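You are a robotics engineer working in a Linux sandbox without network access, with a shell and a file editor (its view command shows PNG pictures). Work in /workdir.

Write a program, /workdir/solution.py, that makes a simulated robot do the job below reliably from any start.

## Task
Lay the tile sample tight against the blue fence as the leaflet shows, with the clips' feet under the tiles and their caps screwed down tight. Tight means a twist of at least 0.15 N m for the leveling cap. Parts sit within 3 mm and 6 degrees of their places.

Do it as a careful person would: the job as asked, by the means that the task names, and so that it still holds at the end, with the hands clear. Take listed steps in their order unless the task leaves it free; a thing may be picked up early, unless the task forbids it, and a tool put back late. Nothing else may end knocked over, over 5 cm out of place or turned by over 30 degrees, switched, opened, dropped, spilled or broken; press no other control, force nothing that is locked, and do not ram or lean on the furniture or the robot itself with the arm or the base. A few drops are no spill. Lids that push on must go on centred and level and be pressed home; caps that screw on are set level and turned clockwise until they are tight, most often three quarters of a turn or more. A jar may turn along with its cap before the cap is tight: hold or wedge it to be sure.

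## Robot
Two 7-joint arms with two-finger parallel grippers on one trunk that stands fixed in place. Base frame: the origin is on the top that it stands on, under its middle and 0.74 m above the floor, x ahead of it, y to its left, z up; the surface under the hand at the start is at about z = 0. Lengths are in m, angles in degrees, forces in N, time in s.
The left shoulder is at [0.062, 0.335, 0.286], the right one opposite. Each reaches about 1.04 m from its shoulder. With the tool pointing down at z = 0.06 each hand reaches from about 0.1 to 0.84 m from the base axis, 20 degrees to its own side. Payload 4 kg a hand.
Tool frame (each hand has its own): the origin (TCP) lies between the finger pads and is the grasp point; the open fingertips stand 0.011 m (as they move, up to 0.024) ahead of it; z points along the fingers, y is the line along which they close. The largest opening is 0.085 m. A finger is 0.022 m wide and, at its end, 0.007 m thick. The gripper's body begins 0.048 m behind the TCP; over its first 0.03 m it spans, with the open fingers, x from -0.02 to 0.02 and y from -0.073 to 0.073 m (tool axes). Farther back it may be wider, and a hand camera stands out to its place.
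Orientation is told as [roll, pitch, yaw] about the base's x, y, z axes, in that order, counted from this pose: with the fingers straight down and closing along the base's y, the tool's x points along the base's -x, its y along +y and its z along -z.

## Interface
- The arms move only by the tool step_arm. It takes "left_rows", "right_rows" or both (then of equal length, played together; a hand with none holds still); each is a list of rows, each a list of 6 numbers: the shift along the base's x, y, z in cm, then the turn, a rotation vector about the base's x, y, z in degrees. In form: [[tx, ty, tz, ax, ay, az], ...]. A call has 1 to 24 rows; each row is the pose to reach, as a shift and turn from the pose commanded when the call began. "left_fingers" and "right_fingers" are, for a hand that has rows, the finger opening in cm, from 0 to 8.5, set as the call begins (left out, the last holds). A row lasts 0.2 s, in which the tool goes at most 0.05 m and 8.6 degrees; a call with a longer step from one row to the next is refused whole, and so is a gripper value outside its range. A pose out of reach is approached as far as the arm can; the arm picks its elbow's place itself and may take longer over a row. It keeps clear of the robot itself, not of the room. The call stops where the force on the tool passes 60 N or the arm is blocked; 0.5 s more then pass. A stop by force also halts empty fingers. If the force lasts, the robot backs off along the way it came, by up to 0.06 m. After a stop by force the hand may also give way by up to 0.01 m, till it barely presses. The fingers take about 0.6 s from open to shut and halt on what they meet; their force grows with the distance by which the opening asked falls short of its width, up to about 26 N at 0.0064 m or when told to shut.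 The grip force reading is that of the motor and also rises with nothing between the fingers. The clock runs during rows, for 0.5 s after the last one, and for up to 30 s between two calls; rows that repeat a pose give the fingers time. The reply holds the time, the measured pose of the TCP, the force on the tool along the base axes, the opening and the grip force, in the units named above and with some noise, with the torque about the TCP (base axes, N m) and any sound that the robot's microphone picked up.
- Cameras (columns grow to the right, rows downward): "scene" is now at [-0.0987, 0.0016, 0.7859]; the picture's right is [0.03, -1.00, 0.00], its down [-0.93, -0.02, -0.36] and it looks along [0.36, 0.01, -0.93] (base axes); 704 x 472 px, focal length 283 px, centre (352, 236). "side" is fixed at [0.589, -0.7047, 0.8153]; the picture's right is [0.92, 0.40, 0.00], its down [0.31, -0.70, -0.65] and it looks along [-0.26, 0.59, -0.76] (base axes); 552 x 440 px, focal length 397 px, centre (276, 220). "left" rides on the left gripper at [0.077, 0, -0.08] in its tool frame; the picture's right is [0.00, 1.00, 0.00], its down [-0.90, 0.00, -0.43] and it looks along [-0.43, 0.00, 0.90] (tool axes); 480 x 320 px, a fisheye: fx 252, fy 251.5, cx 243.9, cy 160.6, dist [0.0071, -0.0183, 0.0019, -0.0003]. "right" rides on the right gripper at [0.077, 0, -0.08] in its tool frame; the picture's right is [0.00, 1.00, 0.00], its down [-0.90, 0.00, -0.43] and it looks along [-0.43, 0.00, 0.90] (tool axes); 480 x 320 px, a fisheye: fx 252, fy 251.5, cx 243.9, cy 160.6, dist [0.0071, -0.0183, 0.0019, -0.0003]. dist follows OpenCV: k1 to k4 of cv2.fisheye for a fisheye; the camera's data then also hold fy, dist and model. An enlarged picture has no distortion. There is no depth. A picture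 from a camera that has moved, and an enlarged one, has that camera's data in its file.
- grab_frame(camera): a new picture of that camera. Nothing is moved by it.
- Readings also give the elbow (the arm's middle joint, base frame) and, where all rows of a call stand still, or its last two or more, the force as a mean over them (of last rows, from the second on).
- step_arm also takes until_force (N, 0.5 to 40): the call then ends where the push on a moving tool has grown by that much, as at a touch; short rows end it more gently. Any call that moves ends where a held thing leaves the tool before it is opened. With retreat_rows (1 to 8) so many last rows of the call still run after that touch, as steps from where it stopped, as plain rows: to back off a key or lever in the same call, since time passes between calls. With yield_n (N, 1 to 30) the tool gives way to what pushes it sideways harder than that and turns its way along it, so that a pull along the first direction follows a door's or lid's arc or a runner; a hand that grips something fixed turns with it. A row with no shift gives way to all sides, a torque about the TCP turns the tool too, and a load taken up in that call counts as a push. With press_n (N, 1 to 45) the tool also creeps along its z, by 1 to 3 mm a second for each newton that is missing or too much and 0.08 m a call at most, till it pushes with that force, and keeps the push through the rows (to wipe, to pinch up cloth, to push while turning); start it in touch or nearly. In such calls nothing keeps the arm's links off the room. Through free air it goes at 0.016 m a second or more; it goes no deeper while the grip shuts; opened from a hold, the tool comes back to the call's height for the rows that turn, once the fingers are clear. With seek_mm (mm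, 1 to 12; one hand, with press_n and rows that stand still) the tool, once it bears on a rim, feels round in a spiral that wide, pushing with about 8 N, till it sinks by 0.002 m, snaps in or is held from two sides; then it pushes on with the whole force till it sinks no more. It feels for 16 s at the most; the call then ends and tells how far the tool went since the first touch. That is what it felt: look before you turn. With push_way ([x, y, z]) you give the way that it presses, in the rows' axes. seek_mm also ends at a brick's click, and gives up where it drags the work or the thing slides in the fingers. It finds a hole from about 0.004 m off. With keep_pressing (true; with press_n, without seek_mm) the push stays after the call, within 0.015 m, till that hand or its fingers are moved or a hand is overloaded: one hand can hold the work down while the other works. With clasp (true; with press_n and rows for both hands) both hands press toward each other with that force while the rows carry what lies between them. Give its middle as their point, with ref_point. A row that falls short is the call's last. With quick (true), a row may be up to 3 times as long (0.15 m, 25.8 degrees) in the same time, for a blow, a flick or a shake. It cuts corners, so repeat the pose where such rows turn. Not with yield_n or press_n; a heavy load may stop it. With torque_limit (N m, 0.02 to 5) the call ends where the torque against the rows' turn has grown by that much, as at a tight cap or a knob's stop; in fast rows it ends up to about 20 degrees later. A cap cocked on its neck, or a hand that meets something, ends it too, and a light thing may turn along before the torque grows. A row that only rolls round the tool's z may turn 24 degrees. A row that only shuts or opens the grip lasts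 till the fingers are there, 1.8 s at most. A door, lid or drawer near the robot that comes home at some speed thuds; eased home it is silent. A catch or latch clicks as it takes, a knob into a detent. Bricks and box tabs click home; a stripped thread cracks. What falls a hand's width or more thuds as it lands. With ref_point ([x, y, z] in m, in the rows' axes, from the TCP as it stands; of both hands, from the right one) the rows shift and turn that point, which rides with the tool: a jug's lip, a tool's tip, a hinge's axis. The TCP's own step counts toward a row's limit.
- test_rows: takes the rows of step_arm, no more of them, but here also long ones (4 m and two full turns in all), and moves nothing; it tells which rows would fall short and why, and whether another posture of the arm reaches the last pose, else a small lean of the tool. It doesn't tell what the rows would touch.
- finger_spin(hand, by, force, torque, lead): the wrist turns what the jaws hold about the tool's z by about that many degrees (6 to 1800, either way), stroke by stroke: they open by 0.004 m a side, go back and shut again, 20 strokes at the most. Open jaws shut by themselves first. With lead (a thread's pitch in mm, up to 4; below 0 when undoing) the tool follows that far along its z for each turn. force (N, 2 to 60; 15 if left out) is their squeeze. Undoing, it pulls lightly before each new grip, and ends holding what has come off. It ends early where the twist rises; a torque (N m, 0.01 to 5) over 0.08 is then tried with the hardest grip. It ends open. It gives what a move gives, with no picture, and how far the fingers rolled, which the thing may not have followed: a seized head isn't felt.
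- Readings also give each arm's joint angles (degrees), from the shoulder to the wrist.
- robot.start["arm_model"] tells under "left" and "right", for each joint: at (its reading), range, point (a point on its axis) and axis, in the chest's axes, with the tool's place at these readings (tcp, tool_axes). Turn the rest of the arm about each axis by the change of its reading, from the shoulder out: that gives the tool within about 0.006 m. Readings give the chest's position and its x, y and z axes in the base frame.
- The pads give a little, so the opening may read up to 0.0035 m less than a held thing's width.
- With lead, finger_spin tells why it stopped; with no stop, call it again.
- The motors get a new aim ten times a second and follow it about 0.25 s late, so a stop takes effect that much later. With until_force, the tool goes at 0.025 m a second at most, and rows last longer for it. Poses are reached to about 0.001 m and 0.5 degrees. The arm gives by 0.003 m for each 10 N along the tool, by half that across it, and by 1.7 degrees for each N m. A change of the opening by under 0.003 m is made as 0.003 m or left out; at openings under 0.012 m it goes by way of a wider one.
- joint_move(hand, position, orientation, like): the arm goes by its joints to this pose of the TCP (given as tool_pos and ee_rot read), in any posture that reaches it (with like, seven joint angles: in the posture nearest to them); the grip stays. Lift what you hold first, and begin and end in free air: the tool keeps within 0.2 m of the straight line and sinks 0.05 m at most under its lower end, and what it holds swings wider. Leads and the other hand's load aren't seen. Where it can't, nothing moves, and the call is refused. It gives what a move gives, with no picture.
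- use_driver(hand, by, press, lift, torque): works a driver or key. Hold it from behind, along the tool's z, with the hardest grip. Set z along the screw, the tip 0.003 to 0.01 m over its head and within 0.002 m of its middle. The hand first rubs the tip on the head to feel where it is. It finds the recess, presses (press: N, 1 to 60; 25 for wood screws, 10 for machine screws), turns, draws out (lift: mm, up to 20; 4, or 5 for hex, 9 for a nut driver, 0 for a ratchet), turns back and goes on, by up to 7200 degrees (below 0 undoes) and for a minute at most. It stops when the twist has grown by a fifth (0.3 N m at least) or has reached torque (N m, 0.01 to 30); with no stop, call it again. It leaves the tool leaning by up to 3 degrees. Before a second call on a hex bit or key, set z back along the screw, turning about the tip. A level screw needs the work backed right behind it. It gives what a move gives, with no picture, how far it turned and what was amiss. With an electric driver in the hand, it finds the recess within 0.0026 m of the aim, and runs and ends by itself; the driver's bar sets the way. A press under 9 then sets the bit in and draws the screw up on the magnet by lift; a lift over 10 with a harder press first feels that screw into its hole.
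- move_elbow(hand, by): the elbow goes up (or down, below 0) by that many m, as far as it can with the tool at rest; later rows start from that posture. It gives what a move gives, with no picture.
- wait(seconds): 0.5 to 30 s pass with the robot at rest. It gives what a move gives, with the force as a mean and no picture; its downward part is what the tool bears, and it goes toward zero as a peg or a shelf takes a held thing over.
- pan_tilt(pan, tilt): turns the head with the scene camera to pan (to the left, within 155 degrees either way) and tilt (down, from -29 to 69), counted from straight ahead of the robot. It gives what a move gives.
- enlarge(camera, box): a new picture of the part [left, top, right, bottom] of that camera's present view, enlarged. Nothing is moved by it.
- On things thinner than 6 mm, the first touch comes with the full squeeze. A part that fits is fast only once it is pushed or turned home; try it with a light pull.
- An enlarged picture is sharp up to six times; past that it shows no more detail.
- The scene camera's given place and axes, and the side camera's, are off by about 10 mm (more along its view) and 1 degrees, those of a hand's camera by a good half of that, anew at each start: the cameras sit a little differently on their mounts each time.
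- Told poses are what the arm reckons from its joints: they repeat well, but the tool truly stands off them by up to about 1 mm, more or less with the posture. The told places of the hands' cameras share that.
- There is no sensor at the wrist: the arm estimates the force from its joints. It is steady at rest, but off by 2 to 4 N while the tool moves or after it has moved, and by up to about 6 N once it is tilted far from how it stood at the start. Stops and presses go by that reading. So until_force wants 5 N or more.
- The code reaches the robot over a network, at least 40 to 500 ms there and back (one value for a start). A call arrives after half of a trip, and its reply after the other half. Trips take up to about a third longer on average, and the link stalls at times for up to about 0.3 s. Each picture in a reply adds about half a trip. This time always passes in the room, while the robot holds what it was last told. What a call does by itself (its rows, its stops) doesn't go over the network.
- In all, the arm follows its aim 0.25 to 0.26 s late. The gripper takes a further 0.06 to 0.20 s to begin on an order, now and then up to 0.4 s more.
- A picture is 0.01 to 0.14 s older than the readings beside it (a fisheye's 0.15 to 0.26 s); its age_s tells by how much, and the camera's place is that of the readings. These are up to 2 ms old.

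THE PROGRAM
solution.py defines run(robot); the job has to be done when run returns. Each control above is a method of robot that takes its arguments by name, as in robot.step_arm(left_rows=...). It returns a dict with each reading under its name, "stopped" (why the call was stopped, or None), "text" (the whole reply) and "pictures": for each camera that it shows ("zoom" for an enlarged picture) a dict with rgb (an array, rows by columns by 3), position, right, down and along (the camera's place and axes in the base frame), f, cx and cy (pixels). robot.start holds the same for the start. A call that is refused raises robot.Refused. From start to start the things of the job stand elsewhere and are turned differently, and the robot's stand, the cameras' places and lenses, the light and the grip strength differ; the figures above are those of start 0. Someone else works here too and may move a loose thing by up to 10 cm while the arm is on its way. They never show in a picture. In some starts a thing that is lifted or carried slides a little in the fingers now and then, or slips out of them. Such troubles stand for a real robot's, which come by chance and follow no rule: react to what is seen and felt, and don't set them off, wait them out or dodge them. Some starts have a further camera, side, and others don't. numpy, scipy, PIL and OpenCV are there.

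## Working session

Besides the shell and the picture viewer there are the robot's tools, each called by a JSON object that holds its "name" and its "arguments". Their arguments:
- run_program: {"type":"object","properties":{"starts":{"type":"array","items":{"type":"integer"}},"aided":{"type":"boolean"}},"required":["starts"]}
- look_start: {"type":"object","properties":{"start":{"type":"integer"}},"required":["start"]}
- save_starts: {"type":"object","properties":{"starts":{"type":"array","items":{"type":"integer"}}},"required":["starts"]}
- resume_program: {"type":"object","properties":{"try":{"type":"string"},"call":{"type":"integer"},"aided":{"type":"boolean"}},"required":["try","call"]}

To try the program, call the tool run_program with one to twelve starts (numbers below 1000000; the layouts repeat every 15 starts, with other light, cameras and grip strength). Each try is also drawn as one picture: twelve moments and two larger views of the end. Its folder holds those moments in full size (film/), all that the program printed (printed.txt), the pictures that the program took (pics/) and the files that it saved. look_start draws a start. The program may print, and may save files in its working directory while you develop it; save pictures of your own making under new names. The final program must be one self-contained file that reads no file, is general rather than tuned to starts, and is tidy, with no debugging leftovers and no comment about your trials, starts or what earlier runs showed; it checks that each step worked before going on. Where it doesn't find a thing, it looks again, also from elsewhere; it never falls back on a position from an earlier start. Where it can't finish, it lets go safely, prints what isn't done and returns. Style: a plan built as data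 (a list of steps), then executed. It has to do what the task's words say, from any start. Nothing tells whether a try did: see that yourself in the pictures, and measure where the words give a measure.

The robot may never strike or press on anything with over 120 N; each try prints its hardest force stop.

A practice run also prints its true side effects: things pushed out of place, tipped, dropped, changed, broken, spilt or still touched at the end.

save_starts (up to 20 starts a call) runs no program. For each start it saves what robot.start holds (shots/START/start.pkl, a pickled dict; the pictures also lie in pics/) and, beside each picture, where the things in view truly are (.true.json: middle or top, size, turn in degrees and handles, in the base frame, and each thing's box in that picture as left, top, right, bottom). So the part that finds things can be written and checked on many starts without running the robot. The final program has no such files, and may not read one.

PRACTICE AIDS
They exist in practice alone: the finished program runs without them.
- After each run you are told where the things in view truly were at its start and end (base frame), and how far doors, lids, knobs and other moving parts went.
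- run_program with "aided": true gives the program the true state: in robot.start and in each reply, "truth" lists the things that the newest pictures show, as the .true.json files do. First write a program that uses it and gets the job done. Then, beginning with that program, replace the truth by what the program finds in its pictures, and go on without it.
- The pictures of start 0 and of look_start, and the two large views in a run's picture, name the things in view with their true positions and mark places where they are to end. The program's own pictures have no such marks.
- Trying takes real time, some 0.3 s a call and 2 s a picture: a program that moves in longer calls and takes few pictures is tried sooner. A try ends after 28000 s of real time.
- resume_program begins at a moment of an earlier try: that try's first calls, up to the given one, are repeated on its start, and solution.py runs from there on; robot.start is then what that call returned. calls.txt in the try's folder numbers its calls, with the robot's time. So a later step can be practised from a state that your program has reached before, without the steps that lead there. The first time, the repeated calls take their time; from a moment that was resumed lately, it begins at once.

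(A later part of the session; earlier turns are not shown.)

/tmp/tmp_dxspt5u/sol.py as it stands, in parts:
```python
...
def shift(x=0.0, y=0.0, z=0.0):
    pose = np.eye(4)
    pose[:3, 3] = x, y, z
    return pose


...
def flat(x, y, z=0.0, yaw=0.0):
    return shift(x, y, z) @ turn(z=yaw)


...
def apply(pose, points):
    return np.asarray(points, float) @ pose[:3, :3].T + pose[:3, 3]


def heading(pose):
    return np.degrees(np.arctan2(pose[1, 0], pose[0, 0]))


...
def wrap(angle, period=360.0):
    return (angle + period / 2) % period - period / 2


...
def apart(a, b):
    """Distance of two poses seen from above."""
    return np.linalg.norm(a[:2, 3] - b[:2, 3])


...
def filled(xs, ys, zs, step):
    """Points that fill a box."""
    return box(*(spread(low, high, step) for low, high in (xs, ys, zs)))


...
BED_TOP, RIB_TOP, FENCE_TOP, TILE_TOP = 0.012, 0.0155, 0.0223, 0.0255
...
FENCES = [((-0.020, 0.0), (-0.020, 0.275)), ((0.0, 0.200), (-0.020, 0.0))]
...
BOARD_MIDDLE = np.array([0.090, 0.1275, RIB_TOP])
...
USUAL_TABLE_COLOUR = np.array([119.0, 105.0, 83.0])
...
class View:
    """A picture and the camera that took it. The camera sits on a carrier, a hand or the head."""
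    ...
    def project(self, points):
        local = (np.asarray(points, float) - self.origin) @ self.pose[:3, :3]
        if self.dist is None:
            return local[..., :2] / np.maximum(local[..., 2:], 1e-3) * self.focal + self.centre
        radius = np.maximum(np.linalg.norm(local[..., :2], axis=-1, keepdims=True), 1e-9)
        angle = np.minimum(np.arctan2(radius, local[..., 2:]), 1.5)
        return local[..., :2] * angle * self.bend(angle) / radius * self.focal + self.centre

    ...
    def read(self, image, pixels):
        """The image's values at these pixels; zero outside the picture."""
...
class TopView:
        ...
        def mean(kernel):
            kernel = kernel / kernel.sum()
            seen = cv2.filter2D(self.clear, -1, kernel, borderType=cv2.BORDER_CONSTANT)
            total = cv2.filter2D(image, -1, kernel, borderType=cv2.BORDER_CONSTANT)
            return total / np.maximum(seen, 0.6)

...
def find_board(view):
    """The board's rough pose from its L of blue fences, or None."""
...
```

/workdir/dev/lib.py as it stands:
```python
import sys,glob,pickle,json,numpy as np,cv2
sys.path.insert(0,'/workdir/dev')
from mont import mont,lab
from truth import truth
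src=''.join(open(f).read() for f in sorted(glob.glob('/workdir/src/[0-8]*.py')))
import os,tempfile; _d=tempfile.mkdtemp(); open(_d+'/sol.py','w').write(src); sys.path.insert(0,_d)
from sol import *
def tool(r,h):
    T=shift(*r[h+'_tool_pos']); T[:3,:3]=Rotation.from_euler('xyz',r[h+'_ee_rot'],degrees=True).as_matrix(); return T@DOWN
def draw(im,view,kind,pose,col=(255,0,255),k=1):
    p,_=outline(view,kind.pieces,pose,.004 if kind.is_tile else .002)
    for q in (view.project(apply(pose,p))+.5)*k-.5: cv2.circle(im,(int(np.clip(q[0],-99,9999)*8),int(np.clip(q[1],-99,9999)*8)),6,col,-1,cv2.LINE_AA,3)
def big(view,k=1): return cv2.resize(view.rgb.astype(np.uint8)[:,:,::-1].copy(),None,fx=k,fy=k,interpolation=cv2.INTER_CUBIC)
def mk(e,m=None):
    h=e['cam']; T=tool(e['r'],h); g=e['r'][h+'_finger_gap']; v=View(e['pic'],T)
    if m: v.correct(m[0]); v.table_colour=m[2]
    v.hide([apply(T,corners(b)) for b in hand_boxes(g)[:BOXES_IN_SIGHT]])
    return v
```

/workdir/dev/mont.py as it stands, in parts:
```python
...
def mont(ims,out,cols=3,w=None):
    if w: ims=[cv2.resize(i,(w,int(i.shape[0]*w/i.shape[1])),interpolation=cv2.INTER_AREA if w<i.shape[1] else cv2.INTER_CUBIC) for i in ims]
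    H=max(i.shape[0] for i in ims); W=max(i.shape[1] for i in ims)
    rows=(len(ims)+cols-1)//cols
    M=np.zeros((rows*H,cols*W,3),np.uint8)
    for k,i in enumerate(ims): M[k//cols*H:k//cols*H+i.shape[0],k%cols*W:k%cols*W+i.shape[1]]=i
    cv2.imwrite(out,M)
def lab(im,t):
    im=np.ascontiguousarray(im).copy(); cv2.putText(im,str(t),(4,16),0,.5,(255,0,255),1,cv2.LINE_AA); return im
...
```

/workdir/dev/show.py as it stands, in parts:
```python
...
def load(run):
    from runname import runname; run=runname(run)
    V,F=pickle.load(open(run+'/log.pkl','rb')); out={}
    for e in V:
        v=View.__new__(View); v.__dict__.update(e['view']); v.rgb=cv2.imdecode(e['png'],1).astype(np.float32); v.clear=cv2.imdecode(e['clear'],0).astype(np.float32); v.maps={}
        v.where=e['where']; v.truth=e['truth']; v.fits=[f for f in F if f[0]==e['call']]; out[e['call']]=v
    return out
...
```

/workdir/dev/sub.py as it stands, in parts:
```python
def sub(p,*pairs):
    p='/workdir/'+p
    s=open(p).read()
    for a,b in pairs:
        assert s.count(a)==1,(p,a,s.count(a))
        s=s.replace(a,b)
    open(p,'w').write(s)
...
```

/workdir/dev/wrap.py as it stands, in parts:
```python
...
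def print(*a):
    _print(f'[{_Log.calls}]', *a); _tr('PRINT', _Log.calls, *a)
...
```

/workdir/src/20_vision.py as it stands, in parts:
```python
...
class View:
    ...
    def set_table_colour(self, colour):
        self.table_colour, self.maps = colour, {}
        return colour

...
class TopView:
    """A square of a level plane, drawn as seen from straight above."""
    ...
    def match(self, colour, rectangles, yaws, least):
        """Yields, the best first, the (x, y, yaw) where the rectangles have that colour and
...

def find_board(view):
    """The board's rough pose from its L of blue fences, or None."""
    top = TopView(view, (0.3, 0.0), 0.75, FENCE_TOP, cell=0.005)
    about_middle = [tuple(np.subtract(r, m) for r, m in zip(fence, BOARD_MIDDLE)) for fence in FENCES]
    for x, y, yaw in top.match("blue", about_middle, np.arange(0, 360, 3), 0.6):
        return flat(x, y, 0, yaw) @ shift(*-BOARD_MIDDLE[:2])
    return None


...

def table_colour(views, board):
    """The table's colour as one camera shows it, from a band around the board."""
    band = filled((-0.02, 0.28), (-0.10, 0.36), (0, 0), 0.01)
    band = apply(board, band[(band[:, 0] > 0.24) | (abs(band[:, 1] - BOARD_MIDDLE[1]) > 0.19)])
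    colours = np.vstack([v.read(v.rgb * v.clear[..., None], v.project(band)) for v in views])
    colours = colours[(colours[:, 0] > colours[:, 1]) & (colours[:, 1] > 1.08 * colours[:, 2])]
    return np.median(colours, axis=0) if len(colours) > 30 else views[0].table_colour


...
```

```bash
cd /workdir && cat dev/mont.py && cat > /tmp/casts.py <<'E'
import sys; sys.path.insert(0,'/workdir/dev')
from lib import *
rows=[]
for s in sorted(map(int,os.listdir('/workdir/shots'))):
    st=pickle.load(open(f'/workdir/shots/{s}/start.pkl','rb'))
    for cam in ('scene','left','right'):
        v=View(st['pictures'][cam],np.eye(4))
        pts=filled((0.1,0.62),(-0.45,0.45),(0,0),0.01)
        c=v.read(v.rgb,v.project(pts)); c=c[c.min(1)>20]
        ch=np.log(c[:,[0,2]]/c[:,[1]])
        # mode
        m=np.median(ch,0)
        H,xe,ye=np.histogram2d(ch[:,0],ch[:,1],bins=[np.arange(-.3,.5,.02),np.arange(-.7,.2,.02)]); H=cv2.GaussianBlur(H,(0,0),1)
        i,j=np.unravel_index(H.argmax(),H.shape); m=np.array([xe[i]+.01,ye[j]+.01])
        k=np.linalg.norm(ch-m,axis=1)<0.06
        col=np.median(c[k],0)
        rows.append((s,cam,*col,*np.log(col[[0,2]]/col[1]),k.mean()))
pickle.dump(rows,open('/tmp/casts.pkl','wb'))
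for cam in ('scene','left','right'):
    a=np.array([r[2:] for r in rows if r[1]==cam]); ids=[r[0] for r in rows if r[1]==cam]
    print(cam,'mean',a.mean(0).round(3),'sd',a.std(0).round(3)); print('  min',a.min(0).round(3),[ids[i] for i in a.argmin(0)]); print('  max',a.max(0).round(3),[ids[i] for i in a.argmax(0)])
print([r for r in rows if r[0]==49])
E
python3 /tmp/casts.py
```

```text
import sys,cv2,numpy as np,pickle
def mont(ims,out,cols=3,w=None):
    if w: ims=[cv2.resize(i,(w,int(i.shape[0]*w/i.shape[1])),interpolation=cv2.INTER_AREA if w<i.shape[1] else cv2.INTER_CUBIC) for i in ims]
    H=max(i.shape[0] for i in ims); W=max(i.shape[1] for i in ims)
    rows=(len(ims)+cols-1)//cols
    M=np.zeros((rows*H,cols*W,3),np.uint8)
    for k,i in enumerate(ims): M[k//cols*H:k//cols*H+i.shape[0],k%cols*W:k%cols*W+i.shape[1]]=i
    cv2.imwrite(out,M)
def lab(im,t):
    im=np.ascontiguousarray(im).copy(); cv2.putText(im,str(t),(4,16),0,.5,(255,0,255),1,cv2.LINE_AA); return im
if __name__=='__main__':
    L=pickle.load(open(sys.argv[1],'rb'))
    idx=eval(sys.argv[2]) if len(sys.argv)>2 else range(len(L))
    mont([lab(L[i]['pic']['rgb'][:,:,::-1],f"{i} {L[i]['tag']}") for i in idx],'v/a.png',int(sys.argv[3]) if len(sys.argv)>3 else 3,int(sys.argv[4]) if len(sys.argv)>4 else None)
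scene mean [ 1.25754e+02  1.12089e+02  8.90690e+01  1.16000e-01 -2.31000e-01
  5.32000e-01] sd [15.127 14.312 12.118  0.032  0.042  0.047]
  min [ 9.6811e+01  8.2909e+01  6.4438e+01  4.7000e-02 -3.1800e-01  3.3900e-01] [206, 206, 206, 224, 241, 235]
  max [ 1.62605e+02  1.49950e+02  1.24925e+02  1.91000e-01 -1.35000e-01
  6.10000e-01] [235, 235, 235, 241, 254, 1]
left mean [ 1.28150e+02  1.20703e+02  1.06265e+02  6.20000e-02 -1.36000e-01
  4.48000e-01] sd [21.301 21.431 23.747  0.059  0.099  0.062]
  min [ 7.8160e+01  7.3264e+01  5.8938e+01 -3.4000e-02 -3.2400e-01  3.3100e-01] [238, 204, 204, 212, 207, 255]
  max [1.72091e+02 1.59326e+02 1.55343e+02 2.06000e-01 3.10000e-02 5.87000e-01] [236, 8, 8, 207, 209, 258]
right mean [ 1.35274e+02  1.25787e+02  1.08571e+02  7.30000e-02 -1.53000e-01
  4.52000e-01] sd [20.525 19.176 20.518  0.063  0.09   0.072]
  min [83.317 82.153 64.125 -0.125 -0.311  0.326] [243, 243, 207, 49, 246, 208]
  max [1.87805e+02 1.80445e+02 1.71350e+02 1.90000e-01 2.70000e-02 5.87000e-01] [257, 257, 13, 206, 214, 206]
[(49, 'scene', np.float32(143.98242), np.float32(128.60938), np.float32(94.0), np.float32(0.11291148), np.float32(-0.31348494), np.float64(0.47920585161964474)), (49, 'left', np.float32(160.4336), np.float32(158.90625), np.float32(143.125), np.float32(0.00956571), np.float32(-0.10459603), np.float64(0.35717155484130175)), (49, 'right', np.float32(128.70117), np.float32(145.87305), np.float32(140.65332), np.float32(-0.12524346), np.float32(-0.03643859), np.float64(0.40324449594438005))]
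```

```bash
cd /workdir && cat > /tmp/m.py <<'E'
import sys; sys.path.insert(0,'/workdir/dev')
from lib import *
ims=[]
for s,cam in [(49,'right'),(49,'left'),(49,'scene'),(212,'left'),(207,'left'),(209,'left'),(246,'right'),(206,'right'),(214,'right'),(235,'scene'),(241,'scene'),(254,'scene')]:
    st=pickle.load(open(f'/workdir/shots/{s}/start.pkl','rb'))
    ims.append(lab(cv2.resize(st['pictures'][cam]['rgb'][:,:,::-1],(480,320)),f'{s} {cam}'))
mont(ims,'/workdir/v/a.png',3)
E
python3 /tmp/m.py; cat shots/49/pics/000_scene.true.json | head -c 1500; cat dev/truth.py; cat dev/boards.py
```

```text
{"time_s": 0.0, "things": [{"name": "short green floor tile", "centre": [0.184, 0.232, 0.005], "size": [0.125, 0.05, 0.01], "yaw": 62.0, "tilt": 0, "foot_top_z": [0.0, 0.01], "box": [213, 247, 263, 276]}, {"name": "short green floor tile", "centre": [0.205, 0.374, 0.005], "size": [0.125, 0.05, 0.01], "yaw": 9.0, "tilt": 0, "foot_top_z": [0.0, 0.01], "box": [169, 243, 198, 289]}, {"name": "short green floor tile", "centre": [0.346, 0.187, 0.005], "size": [0.125, 0.05, 0.01], "yaw": -116.0, "tilt": 0, "foot_top_z": [0.0, 0.01], "box": [224, 193, 270, 218]}, {"name": "short green floor tile", "centre": [0.349, 0.38, 0.005], "size": [0.125, 0.05, 0.01], "yaw": -83.0, "tilt": 0, "foot_top_z": [0.0, 0.01], "box": [155, 204, 203, 234]}, {"name": "long cream floor tile", "centre": [0.493, 0.334, 0.005], "size": [0.25, 0.05, 0.01], "yaw": 78.0, "tilt": 0, "foot_top_z": [0.0, 0.01], "box": [148, 165, 236, 182]}, {"name": "leveling clip", "centre": [0.275, -0.267, 0.023], "size": [0.022, 0.036, 0.046], "yaw": 59.0, "tilt": 0, "foot_top_z": [0.0, 0.046], "box": [399, 186, 409, 201]}, {"name": "leveling clip", "centre": [0.273, -0.364, 0.023], "size": [0.022, 0.036, 0.046], "yaw": -101.0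, "tilt": 0, "foot_top_z": [0.0, 0.046], "box": [431, 179, 441, 194]}, {"name": "leveling clip", "centre": [0.172, -0.409, 0.023], "size": [0.022, 0.036, 0.046], "yaw": -115.0, "tilt": 0, "foot_top_z": [0.0, 0.046]}, {"name": "leveling clip", "centre": [0.303, -0.487, 0.023], "size": [0.022, 0.036, 0.046],import json,glob,numpy as np
def truth(s):
    T={}
    for f in glob.glob(f'shots/{s%15}/pics/*.true.json'):
        for t in json.load(open(f))['things']: T[(t['name'],tuple(t['centre']))]=t
    return [T[k] for k in sorted(T)]
from lib import *
KN={'short green floor tile':GREEN,'long cream floor tile':CREAM,'leveling clip':CLIP,'leveling cap':CAP}
out={}
for s in range(15):
    d=pickle.load(open(f'shots/{s}/start.pkl','rb'))
    v=View(d['pictures']['scene'],np.eye(4))
    b=find_board(v); v.set_table_colour(table_colour([v],b))
    ps=[p for p in find_parts(v,apply(b,BOARD_MIDDLE),0.65,[]) if p.kind is not CREAM]
    pairs=[]
    for p in ps:
        t=min((t for t in truth(s) if KN.get(t['name']) is p.kind),key=lambda t:np.linalg.norm(np.array(t['centre'][:2])-p.pose[:2,3]))
        pairs.append((v.project(p.middle),np.array(t['centre'])))
    o=v.origin.copy()
    x=least_squares(lambda x:np.r_[np.concatenate([v.correct(nudge(x*np.r_[[.01]*3,[1]*3],o)).project(c)-px for px,c in pairs])*3,x],np.zeros(6),loss='soft_l1').x
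    v.correct(nudge(x*np.r_[[.01]*3,[1]*3],o))
    b=find_board(v); sc=find_screws(v,b)
    if len(sc)>1:
        y=least_squares(lambda y:np.concatenate([(v.on_plane(px,FENCE_TOP)-apply(b@flat(y[0],y[1],0,y[2]),SCREWS[i]))[:2] for i,px in sc]),np.zeros(3)).x
        b=b@flat(y[0],y[1],0,y[2])
    tb=find_table(v,b); lf=find_leaflet(v,b)
    out[s]=(b,apply(inv(b),np.c_[tb,np.zeros(len(tb))]),inv(b)@lf)
    print(s,len(sc),b[:2,3].round(3),round(heading(b),1),(inv(b)@lf)[:2,3].round(3),round(heading(inv(b)@lf)))
pickle.dump(out,open('dev/boards.pkl','wb'))
```

View /workdir/v/a.png

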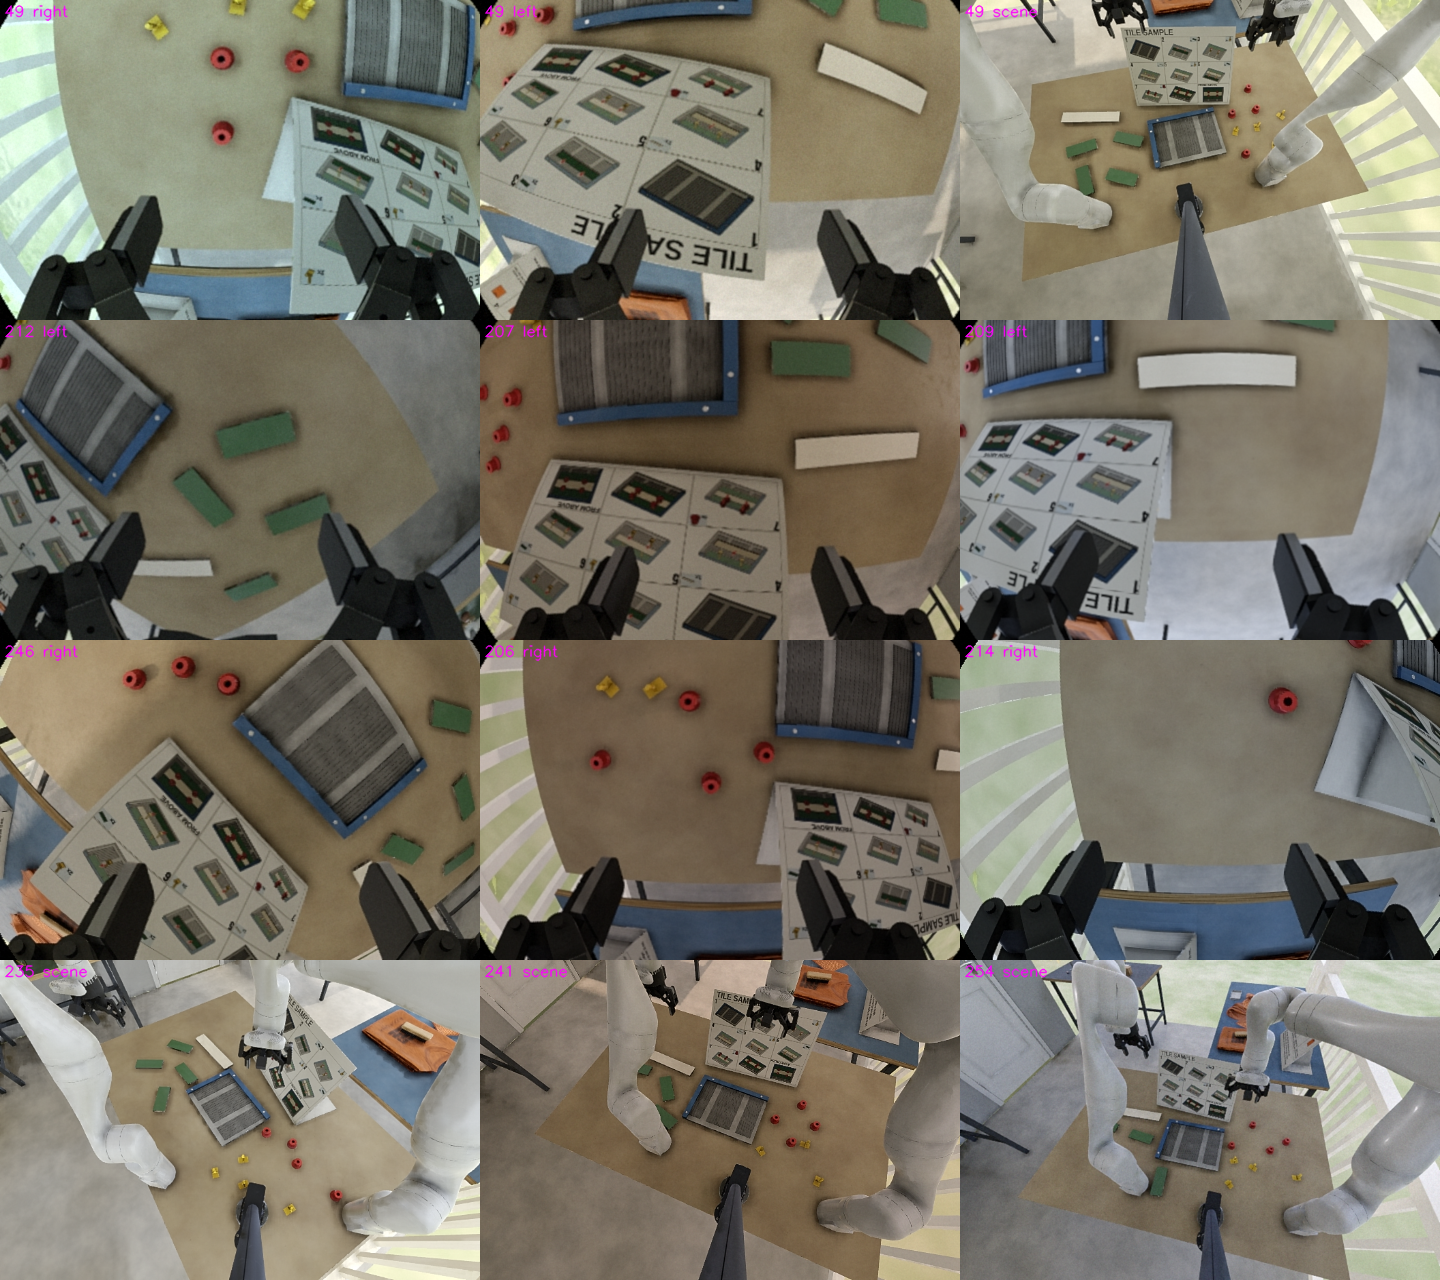

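```bash
cd /workdir && cat > /tmp/e.py <<'E'
import sys; sys.path.insert(0,'/workdir/dev')
from sub import sub
sub('/workdir/src/20_vision.py',
('''    """The table's colour as one camera shows it, from a band around the board."""''',
 '''    """The table's colour as one camera shows it: that of the most common tint in a band around the board."""'''),
('''    colours = colours[(colours[:, 0] > colours[:, 1]) & (colours[:, 1] > 1.08 * colours[:, 2])]
    return np.median(colours, axis=0) if len(colours) > 30 else views[0].table_colour
''','''    colours = colours[colours.min(1) > 20]
    if len(colours) < 30:
        return views[0].table_colour
    tints = np.log(colours / colours[:, 1:2])
    usual = tints[cKDTree(tints).query_ball_point(tints, 0.04, return_length=True).argmax()]
    return np.median(colours[np.linalg.norm(tints - usual, axis=1) < 0.08], axis=0)
'''))
E
python3 /tmp/e.py; cat > /tmp/t.py <<'E'
import sys; sys.path.insert(0,'/workdir/dev')
from show import *
B=pickle.load(open('/workdir/dev/boards.pkl','rb'))
for run in sys.argv[1:]:
    V=load(run); s=int(run.split('.')[1]); b=B[s%15][0]
    cal=[v for c,v in V.items() if 'calibrate' in v.where]
    ov=[v for c,v in V.items() if 'overview' in v.where]
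    print(run,len(cal),len(ov))
    for vs in (cal[:3],cal[7:10],ov[:1]):
        if vs: print('   ',table_colour(vs,b).round(),[table_colour([v],b).round() for v in vs],'old',np.round(vs[-1].table_colour))
E
python3 /tmp/t.py 42.49 42.43 42.44 42.45 42.46 40.37 40.39 40.42 40.47 40.48 39.30 39.31 39.34
```

```text
42.49 14 6
    [139. 124.  93.] [array([128., 115.,  86.], dtype=float32), array([157., 142., 107.], dtype=float32), array([139., 126.,  93.], dtype=float32)] old [138. 125.  93.]
    [111.  89.  62.] [array([108.,  76.,  60.], dtype=float32), array([108.,  60.,  52.], dtype=float32), array([113.,  94.,  61.], dtype=float32)] old [108.  76.  60.]
    [143. 127.  92.] [array([143., 127.,  92.], dtype=float32)] old [143. 126.  92.]
42.43 14 4
    [132. 119.  94.] [array([132., 119.,  94.], dtype=float32), array([133., 119.,  94.], dtype=float32), array([132., 118.,  93.], dtype=float32)] old [133. 119.  94.]
    [129. 122.  99.] [array([130., 122.,  99.], dtype=float32), array([132., 124., 101.], dtype=float32), array([124., 116.,  94.], dtype=float32)] old [129. 122.  99.]
    [144. 125.  99.] [array([144., 125.,  99.], dtype=float32)] old [145. 126.  99.]
42.44 14 4
    [119.  99.  76.] [array([115.,  96.,  74.], dtype=float32), array([123., 103.,  79.], dtype=float32), array([118.,  99.,  76.], dtype=float32)] old [119.  99.  76.]
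    [124. 108.  86.] [array([121., 103.,  83.], dtype=float32), array([130., 113.,  91.], dtype=float32), array([124., 107.,  86.], dtype=float32)] old [124. 107.  86.]
    [113.  94.  71.] [array([113.,  94.,  71.], dtype=float32)] old [112.  93.  71.]
42.45 14 4
    [107.  92.  70.] [array([104.,  89.,  68.], dtype=float32), array([110.,  95.,  72.], dtype=float32), array([111.,  95.,  72.], dtype=float32)] old [107.  92.  70.]
    [106.  90.  69.] [array([104.,  88.,  68.], dtype=float32), array([106.,  90.,  69.], dtype=float32), array([113.,  96.,  75.], dtype=float32)] old [107.  90.  70.]
    [114.  94.  70.] [array([114.,  94.,  70.], dtype=float32)] old [113.  93.  69.]
42.46 14 4
    [117.  99.  73.] [array([119., 101.,  74.], dtype=float32), array([113.,  96.,  71.], dtype=float32), array([122., 103.,  76.], dtype=float32)] old [117.  99.  73.]
    [127. 110.  81.] [array([123., 106.,  78.], dtype=float32), array([126., 109.,  81.], dtype=float32), array([135., 116.,  86.], dtype=float32)] old [127. 110.  81.]
    [111.  98.  75.] [array([111.,  98.,  75.], dtype=float32)] old [111.  98.  75.]
40.37 14 4
    [102.  87.  69.] [array([103.,  89.,  70.], dtype=float32), array([99., 85., 67.], dtype=float32), array([105.,  90.,  71.], dtype=float32)] old [103.  88.  70.]
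    [111.  97.  75.] [array([111.,  98.,  75.], dtype=float32), array([111.,  97.,  75.], dtype=float32), array([106.,  92.,  71.], dtype=float32)] old [111.  97.  75.]
    [92. 80. 61.] [array([92., 80., 61.], dtype=float32)] old [92. 80. 61.]
40.39 14 4
    [98. 86. 65.] [array([104.,  92.,  71.], dtype=float32), array([91., 81., 62.], dtype=float32), array([104.,  92.,  72.], dtype=float32)] old [98. 86. 64.]
    [102.  92.  75.] [array([103.,  94.,  76.], dtype=float32), array([101.,  91.,  74.], dtype=float32), array([102.,  92.,  73.], dtype=float32)] old [102.  92.  75.]
    [82. 75. 60.] [array([82., 75., 60.], dtype=float32)] old [83. 75. 60.]
40.42 14 4
    [98. 91. 72.] [array([99., 92., 72.], dtype=float32), array([100.,  93.,  74.], dtype=float32), array([90., 83., 66.], dtype=float32)] old [98. 91. 72.]
    [111. 102.  81.] [array([108., 100.,  79.], dtype=float32), array([109., 101.,  80.], dtype=float32), array([136., 125., 101.], dtype=float32)] old [111. 102.  81.]
    [96. 83. 65.] [array([96., 83., 65.], dtype=float32)] old [96. 83. 65.]
40.47 14 4
    [122. 111.  89.] [array([118., 108.,  87.], dtype=float32), array([129., 117.,  93.], dtype=float32), array([119., 108.,  86.], dtype=float32)] old [122. 111.  89.]
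    [143. 139. 115.] [array([145., 142., 117.], dtype=float32), array([143., 140., 116.], dtype=float32), array([134., 130., 108.], dtype=float32)] old [143. 139. 115.]
    [130. 120.  98.] [array([130., 120.,  98.], dtype=float32)] old [130. 120.  98.]
40.48 14 8
    [133. 117.  86.] [array([138., 121.,  89.], dtype=float32), array([132., 116.,  85.], dtype=float32), array([122., 106.,  77.], dtype=float32)] old [133. 117.  86.]
    [123. 109.  80.] [array([121., 107.,  78.], dtype=float32), array([121., 107.,  78.], dtype=float32), array([129., 114.,  85.], dtype=float32)] old [123. 109.  80.]
    [111.  95.  70.] [array([111.,  95.,  70.], dtype=float32)] old [110.  95.  69.]
39.30 14 4
    [125. 107.  82.] [array([119., 102.,  78.], dtype=float32), array([127., 109.,  83.], dtype=float32), array([135., 116.,  89.], dtype=float32)] old [125. 107.  82.]
    [98. 85. 64.] [array([95., 83., 62.], dtype=float32), array([98., 85., 65.], dtype=float32), array([101.,  87.,  66.], dtype=float32)] old [98. 85. 64.]
    [103.  92.  70.] [array([103.,  92.,  70.], dtype=float32)] old [103.  92.  70.]
39.31 14 4
    [127. 114.  94.] [array([130., 117.,  97.], dtype=float32), array([125., 111.,  92.], dtype=float32), array([128., 114.,  95.], dtype=float32)] old [127. 114.  94.]
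    [125. 112.  91.] [array([125., 112.,  92.], dtype=float32), array([125., 111.,  91.], dtype=float32), array([126., 112.,  92.], dtype=float32)] old [125. 112.  91.]
    [127. 111.  90.] [array([127., 111.,  90.], dtype=float32)] old [128. 112.  91.]
39.34 14 4
    [142. 130. 106.] [array([143., 132., 108.], dtype=float32), array([144., 132., 109.], dtype=float32), array([129., 118.,  95.], dtype=float32)] old [142. 131. 107.]
    [156. 143. 117.] [array([146., 134., 108.], dtype=float32), array([171., 158., 130.], dtype=float32), array([157., 145., 118.], dtype=float32)] old [157. 143. 117.]
    [130. 118.  94.] [array([130., 118.,  94.], dtype=float32)] old [129. 117.  94.]Traceback (most recent call last):
  File "/tmp/e.py", line 3, in <module>
    sub('/workdir/src/20_vision.py',
    ~~~^^^^^^^^^^^^^^^^^^^^^^^^^^^^^
    ('''    """The table's colour as one camera shows it, from a band around the board."""''',
    ^^^^^^^^^^^^^^^^^^^^^^^^^^^^^^^^^^^^^^^^^^^^^^^^^^^^^^^^^^^^^^^^^^^^^^^^^^^^^^^^^^^^^^^^^^
    ...<8 lines>...
        return np.median(colours[np.linalg.norm(tints - usual, axis=1) < 0.08], axis=0)
        ^^^^^^^^^^^^^^^^^^^^^^^^^^^^^^^^^^^^^^^^^^^^^^^^^^^^^^^^^^^^^^^^^^^^^^^^^^^^^^^
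    '''))
    ^^^^^
  File "/workdir/dev/sub.py", line 3, in sub
    s=open(p).read()
      ~~~~^^^
FileNotFoundError: [Errno 2] No such file or directory: '/workdir//workdir/src/20_vision.py'
```

```bash
cd /workdir && cat > /tmp/t2.py <<'E'
import sys; sys.path.insert(0,'/workdir/dev')
from lib import *
B=pickle.load(open('/workdir/dev/boards.pkl','rb'))
for s in sorted(map(int,os.listdir('/workdir/shots'))):
    st=pickle.load(open(f'/workdir/shots/{s}/start.pkl','rb'))
    v=View(st['pictures']['scene'],np.eye(4))
    b=find_board(v); t=B[s%15][0]
    if b is None: print(s,'NONE'); continue
    tc=table_colour([v],b)
    blue=v.read(v.rgb,v.project(apply(b,filled((-0.01,-0.01),(0.05,0.22),(FENCE_TOP,FENCE_TOP),0.01))))
    r,g,bb=np.median(blue,0)/USUAL_TABLE_COLOUR+0.04
    print(s,round(apart(b,t),3),round(wrap(heading(b)-heading(t))),tc.round(),np.log(tc/tc[1]).round(2)[[0,2]],'blue',round(np.log(bb/r),2),round(np.log(bb/g),2))
E
python3 /tmp/t2.py
```

```text
0 0.02 0 [126. 109.  85.] [ 0.14 -0.25] blue 0.94 0.51
1 0.0 0 [114. 102.  81.] [ 0.11 -0.23] blue 1.03 0.55
2 0.017 3 [107.  94.  74.] [ 0.12 -0.24] blue 1.04 0.56
3 0.007 0 [117. 101.  81.] [ 0.15 -0.22] blue 0.96 0.54
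4 0.011 0 [120. 108.  80.] [ 0.11 -0.3 ] blue 0.88 0.48
5 0.005 0 [111.  94.  67.] [ 0.16 -0.34] blue 0.89 0.47
6 0.016 0 [105.  95.  78.] [ 0.1  -0.19] blue 1.01 0.58
7 0.018 0 [110. 100.  79.] [ 0.1  -0.24] blue 0.98 0.53
8 0.015 0 [130. 116.  91.] [ 0.12 -0.24] blue 1.0 0.53
9 0.023 0 [105.  90.  65.] [ 0.16 -0.32] blue 1.0 0.5
10 0.016 0 [119. 108.  81.] [ 0.1  -0.29] blue 0.85 0.46
11 0.018 0 [122. 112.  89.] [ 0.09 -0.22] blue 0.97 0.52
12 0.014 0 [107.  98.  76.] [ 0.09 -0.25] blue 1.09 0.56
13 0.007 0 [146. 125.  97.] [ 0.16 -0.25] blue 0.88 0.49
14 0.032 0 [123. 109.  86.] [ 0.12 -0.23] blue 0.88 0.49
49 0.01 0 [143. 126.  92.] [ 0.12 -0.32] blue 0.86 0.43
200 0.005 0 [121. 110.  90.] [ 0.1 -0.2] blue 1.09 0.57
201 0.022 0 [133. 116.  91.] [ 0.13 -0.24] blue 0.84 0.48
202 0.034 0 [109.  97.  79.] [ 0.12 -0.21] blue 1.07 0.58
203 0.023 0 [123. 113.  85.] [ 0.09 -0.29] blue 0.97 0.49
204 0.008 0 [98. 84. 63.] [ 0.16 -0.28] blue 1.08 0.56
205 0.014 0 [124. 113.  90.] [ 0.1  -0.23] blue 0.97 0.53
206 0.018 0 [93. 79. 59.] [ 0.16 -0.28] blue 1.08 0.59
207 0.029 0 [104.  87.  64.] [ 0.18 -0.3 ] blue 1.03 0.55
208 0.005 0 [130. 116.  89.] [ 0.11 -0.27] blue 0.87 0.45
209 0.014 0 [110.  97.  81.] [ 0.13 -0.18] blue 1.08 0.6
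210 0.032 0 [133. 123. 103.] [ 0.08 -0.17] blue 1.11 0.59
211 0.025 0 [125. 110.  88.] [ 0.13 -0.23] blue 0.95 0.53
212 0.035 0 [123. 115.  94.] [ 0.07 -0.2 ] blue 1.12 0.58
213 0.034 0 [120. 107.  84.] [ 0.12 -0.24] blue 0.96 0.53
214 0.015 0 [109. 101.  82.] [ 0.07 -0.21] blue 1.11 0.59
215 0.005 0 [115. 105.  83.] [ 0.09 -0.24] blue 1.02 0.53
216 0.005 0 [134. 121.  97.] [ 0.11 -0.22] blue 1.04 0.55
217 0.018 0 [98. 92. 77.] [ 0.07 -0.17] blue 1.17 0.62
218 0.038 0 [125. 112.  87.] [ 0.11 -0.25] blue 0.95 0.51
219 0.019 0 [133. 122.  93.] [ 0.09 -0.27] blue 0.99 0.5
220 0.011 0 [103.  91.  71.] [ 0.12 -0.25] blue 1.13 0.6
221 0.014 0 [108.  95.  73.] [ 0.13 -0.26] blue 0.96 0.52
222 0.01 0 [111. 105.  83.] [ 0.06 -0.23] blue 1.02 0.53
223 0.005 0 [121. 109.  85.] [ 0.11 -0.24] blue 0.99 0.54
224 0.016 0 [129. 121.  98.] [ 0.06 -0.21] blue 1.05 0.56
225 0.021 3 [112.  99.  84.] [ 0.12 -0.17] blue 1.15 0.63
226 0.011 0 [126. 110.  81.] [ 0.14 -0.31] blue 0.88 0.46
227 0.025 0 [138. 119.  94.] [ 0.14 -0.24] blue 0.89 0.48
228 0.029 0 [127. 114.  88.] [ 0.11 -0.25] blue 1.03 0.52
229 0.011 0 [106.  90.  70.] [ 0.16 -0.25] blue 1.06 0.59
230 0.007 0 [138. 115.  85.] [ 0.18 -0.3 ] blue 0.81 0.44
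231 0.005 0 [144. 126. 102.] [ 0.13 -0.21] blue 0.95 0.52
232 0.021 0 [112.  94.  71.] [ 0.17 -0.28] blue 0.96 0.53
233 0.042 0 [106.  97.  77.] [ 0.09 -0.24] blue 1.07 0.56
234 0.016 0 [132. 113.  89.] [ 0.15 -0.25] blue 0.98 0.53
235 0.016 0 [152. 137. 108.] [ 0.1  -0.24] blue 0.93 0.49
236 0.005 0 [147. 132. 100.] [ 0.11 -0.28] blue 0.92 0.47
237 0.025 0 [151. 132.  99.] [ 0.13 -0.29] blue 0.9 0.47
238 0.021 0 [116. 103.  79.] [ 0.12 -0.27] blue 1.01 0.52
239 0.007 0 [116. 104.  81.] [ 0.11 -0.24] blue 0.95 0.51
240 0.018 0 [128. 116.  93.] [ 0.1  -0.22] blue 0.92 0.49
241 0.021 0 [116.  94.  67.] [ 0.21 -0.34] blue 0.81 0.45
242 0.028 0 [119. 105.  78.] [ 0.13 -0.29] blue 0.98 0.5
243 0.01 0 [97. 85. 69.] [ 0.13 -0.2 ] blue 1.17 0.64
244 0.015 0 [108.  93.  70.] [ 0.14 -0.28] blue 1.06 0.58
245 0.007 0 [92. 78. 60.] [ 0.17 -0.26] blue 0.98 0.57
246 0.015 0 [144. 124.  91.] [ 0.15 -0.31] blue 0.87 0.46
247 0.016 0 [122. 102.  80.] [ 0.17 -0.25] blue 0.96 0.54
248 0.007 0 [111.  93.  72.] [ 0.17 -0.26] blue 1.01 0.56
249 0.009 0 [140. 117.  89.] [ 0.18 -0.27] blue 0.89 0.49
250 0.0 0 [101.  84.  63.] [ 0.18 -0.29] blue 0.92 0.54
251 0.011 0 [115. 101.  79.] [ 0.13 -0.24] blue 1.04 0.54
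252 0.007 0 [146. 127.  92.] [ 0.14 -0.32] blue 0.86 0.45
253 0.007 0 [140. 123.  97.] [ 0.13 -0.24] blue 0.95 0.51
254 0.022 0 [118. 106.  89.] [ 0.1  -0.18] blue 1.08 0.58
255 0.005 0 [126. 111.  90.] [ 0.13 -0.21] blue 1.04 0.57
256 0.021 0 [92. 79. 64.] [ 0.15 -0.22] blue 1.1 0.6
257 0.005 0 [144. 131. 106.] [ 0.1  -0.21] blue 0.97 0.52
258 0.008 0 [105.  93.  77.] [ 0.12 -0.19] blue 1.09 0.6
```

```bash
cd /workdir && cat > /tmp/e.py <<'E'
import sys; sys.path.insert(0,'/workdir/dev')
from sub import sub
sub('src/20_vision.py',
('''def table_colour(views, board):
    """The table's colour as one camera shows it, from a band around the board."""
    band = filled((-0.02, 0.28), (-0.10, 0.36), (0, 0), 0.01)
    band = apply(board, band[(band[:, 0] > 0.24) | (abs(band[:, 1] - BOARD_MIDDLE[1]) > 0.19)])
    colours = np.vstack([v.read(v.rgb * v.clear[..., None], v.project(band)) for v in views])
    colours = colours[(colours[:, 0] > colours[:, 1]) & (colours[:, 1] > 1.08 * colours[:, 2])]
    return np.median(colours, axis=0) if len(colours) > 30 else views[0].table_colour
''','''def table_colour(views, board):
    """The table's colour as one camera shows it, from a band around the board."""
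    band = filled((-0.02, 0.28), (-0.10, 0.36), (0, 0), 0.01)
    return common_colour(views, apply(board, band[(band[:, 0] > 0.24) | (abs(band[:, 1] - BOARD_MIDDLE[1]) > 0.19)]))
'''),
('''def find_board(view):
    """The board's rough pose from its L of blue fences, or None."""
    top = TopView(view, (0.3, 0.0), 0.75, FENCE_TOP, cell=0.005)
    about_middle = [tuple(np.subtract(r, m) for r, m in zip(fence, BOARD_MIDDLE)) for fence in FENCES]
    for x, y, yaw in top.match("blue", about_middle, np.arange(0, 360, 3), 0.6):
        return flat(x, y, 0, yaw) @ shift(*-BOARD_MIDDLE[:2])
    return None
''','''def common_colour(views, points):
    """The colour of the tint that one camera's pictures show most often at these points."""
    colours = np.vstack([v.read(v.rgb * v.clear[..., None], v.project(points)) for v in views])
    colours = colours[colours.min(1) > 20]
    if len(colours) < 30:
        return views[0].table_colour
    tints = np.log(colours / colours[:, 1:2])
    usual = tints[cKDTree(tints).query_ball_point(tints, 0.04, return_length=True).argmax()]
    return np.median(colours[np.linalg.norm(tints - usual, axis=1) < 0.08], axis=0)


def find_board(view):
    """The board's rough pose from its L of blue fences, or None."""
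    top = TopView(view, (0.3, 0.0), 0.75, FENCE_TOP, cell=0.005)
    about_middle = [tuple(np.subtract(r, m) for r, m in zip(fence, BOARD_MIDDLE)) for fence in FENCES]
    for colour in (USUAL_TABLE_COLOUR, common_colour([view], filled((0.1, 0.6), (-0.45, 0.45), (0, 0), 0.015))):
        view.set_table_colour(colour)
        for x, y, yaw in top.match("blue", about_middle, np.arange(0, 360, 3), 0.6):
            return flat(x, y, 0, yaw) @ shift(*-BOARD_MIDDLE[:2])
    return None
'''))
E
python3 /tmp/e.py; python3 /tmp/t.py 42.49 42.43 42.44 40.42 40.47 39.34 | sed 's/, dtype=float32//g; s/array//g'
cat > /tmp/t3.py <<'E'
import sys; sys.path.insert(0,'/workdir/dev')
from lib import *
B=pickle.load(open('/workdir/dev/boards.pkl','rb'))
R=[]
for s in sorted(map(int,os.listdir('/workdir/shots'))):
    st=pickle.load(open(f'/workdir/shots/{s}/start.pkl','rb'))
    v=View(st['pictures']['scene'],np.eye(4))
    b=find_board(v); tc=v.set_table_colour(table_colour([v],b))
    pts=filled((0.05,0.6),(-0.5,0.5),(0,0),0.01); c=v.read(v.rgb,v.project(pts))+1
    t=np.log(c/c[:,1:2])-np.log(tc/tc[1]); k=(abs(t[:,0])<.09)&(t[:,2]>-.2)&(t[:,2]<.07)
    br=c[k,1]/tc[1]
    R.append((np.mean(br>1.3),s,np.percentile(br,[5,50,95]).round(2)))
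R.sort(key=lambda r:-r[0])
for r in R[:12]: print(r)
ims=[]
for _,s,_ in R[:6]:
    st=pickle.load(open(f'/workdir/shots/{s}/start.pkl','rb')); ims.append(lab(st['pictures']['scene']['rgb'][:,:,::-1],s))
mont(ims,'/workdir/v/a.png',2)
E
python3 /tmp/t3.py
```

```text
42.49 14 6
    [141. 128.  96.] [([129., 116.,  87.]), ([157., 143., 107.]), ([140., 127.,  95.])] old [138. 125.  93.]
    [145. 150. 121.] [([136., 140., 114.]), ([150., 155., 126.]), ([154., 160., 130.])] old [108.  76.  60.]
    [143. 127.  93.] [([143., 127.,  93.])] old [143. 126.  92.]
42.43 14 4
    [133. 119.  94.] [([133., 119.,  94.]), ([134., 120.,  95.]), ([132., 118.,  94.])] old [133. 119.  94.]
    [130. 122.  99.] [([130., 123., 100.]), ([132., 125., 102.]), ([124., 116.,  94.])] old [129. 122.  99.]
    [145. 126.  99.] [([145., 126.,  99.])] old [145. 126.  99.]
42.44 14 4
    [120. 100.  78.] [([115.,  97.,  75.]), ([124., 103.,  80.]), ([119.,  99.,  77.])] old [119.  99.  76.]
    [125. 108.  88.] [([121., 105.,  84.]), ([131., 114.,  92.]), ([127., 110.,  88.])] old [124. 107.  86.]
    [113.  95.  72.] [([113.,  95.,  72.])] old [112.  93.  71.]
40.42 14 4
    [98. 91. 73.] [([99., 93., 74.]), ([100.,  94.,  74.]), ([90., 84., 67.])] old [98. 91. 72.]
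    [111. 102.  82.] [([108., 100.,  79.]), ([109., 101.,  80.]), ([135., 125., 101.])] old [111. 102.  81.]
    [96. 83. 65.] [([96., 83., 65.])] old [96. 83. 65.]
40.47 14 4
    [122. 111.  89.] [([118., 108.,  87.]), ([129., 118.,  93.]), ([119., 108.,  87.])] old [122. 111.  89.]
    [143. 139. 115.] [([145., 142., 117.]), ([143., 140., 117.]), ([134., 131., 108.])] old [143. 139. 115.]
    [130. 120.  98.] [([130., 120.,  98.])] old [130. 120.  98.]
39.34 14 4
    [142. 131. 107.] [([143., 132., 108.]), ([144., 133., 109.]), ([130., 119.,  96.])] old [142. 131. 107.]
    [160. 147. 121.] [([146., 134., 109.]), ([172., 159., 131.]), ([161., 148., 122.])] old [157. 143. 117.]
    [130. 119.  95.] [([130., 119.,  95.])] old [129. 117.  94.]
(np.float64(0.3075924724205062), 251, array([0.59, 1.01, 1.5 ]))
(np.float64(0.249172434547096), 246, array([0.72, 1.03, 1.44]))
(np.float64(0.14653179190751445), 233, array([0.66, 1.14, 1.35]))
(np.float64(0.05146836209506509), 209, array([0.69, 1.11, 1.3 ]))
(np.float64(0.03195435092724679), 203, array([0.65, 1.07, 1.23]))
(np.float64(0.028857142857142856), 256, array([0.71, 1.09, 1.28]))
(np.float64(0.013325436778205508), 230, array([0.69, 1.07, 1.27]))
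(np.float64(0.012650779641070904), 222, array([0.64, 1.03, 1.26]))
(np.float64(0.01096147823363608), 9, array([0.64, 1.02, 1.22]))
(np.float64(0.0105653912050257), 232, array([0.71, 1.06, 1.25]))
(np.float64(0.009815242494226328), 226, array([0.74, 1.06, 1.26]))
(np.float64(0.009181969949916527), 211, array([0.73, 1.07, 1.27]))
```

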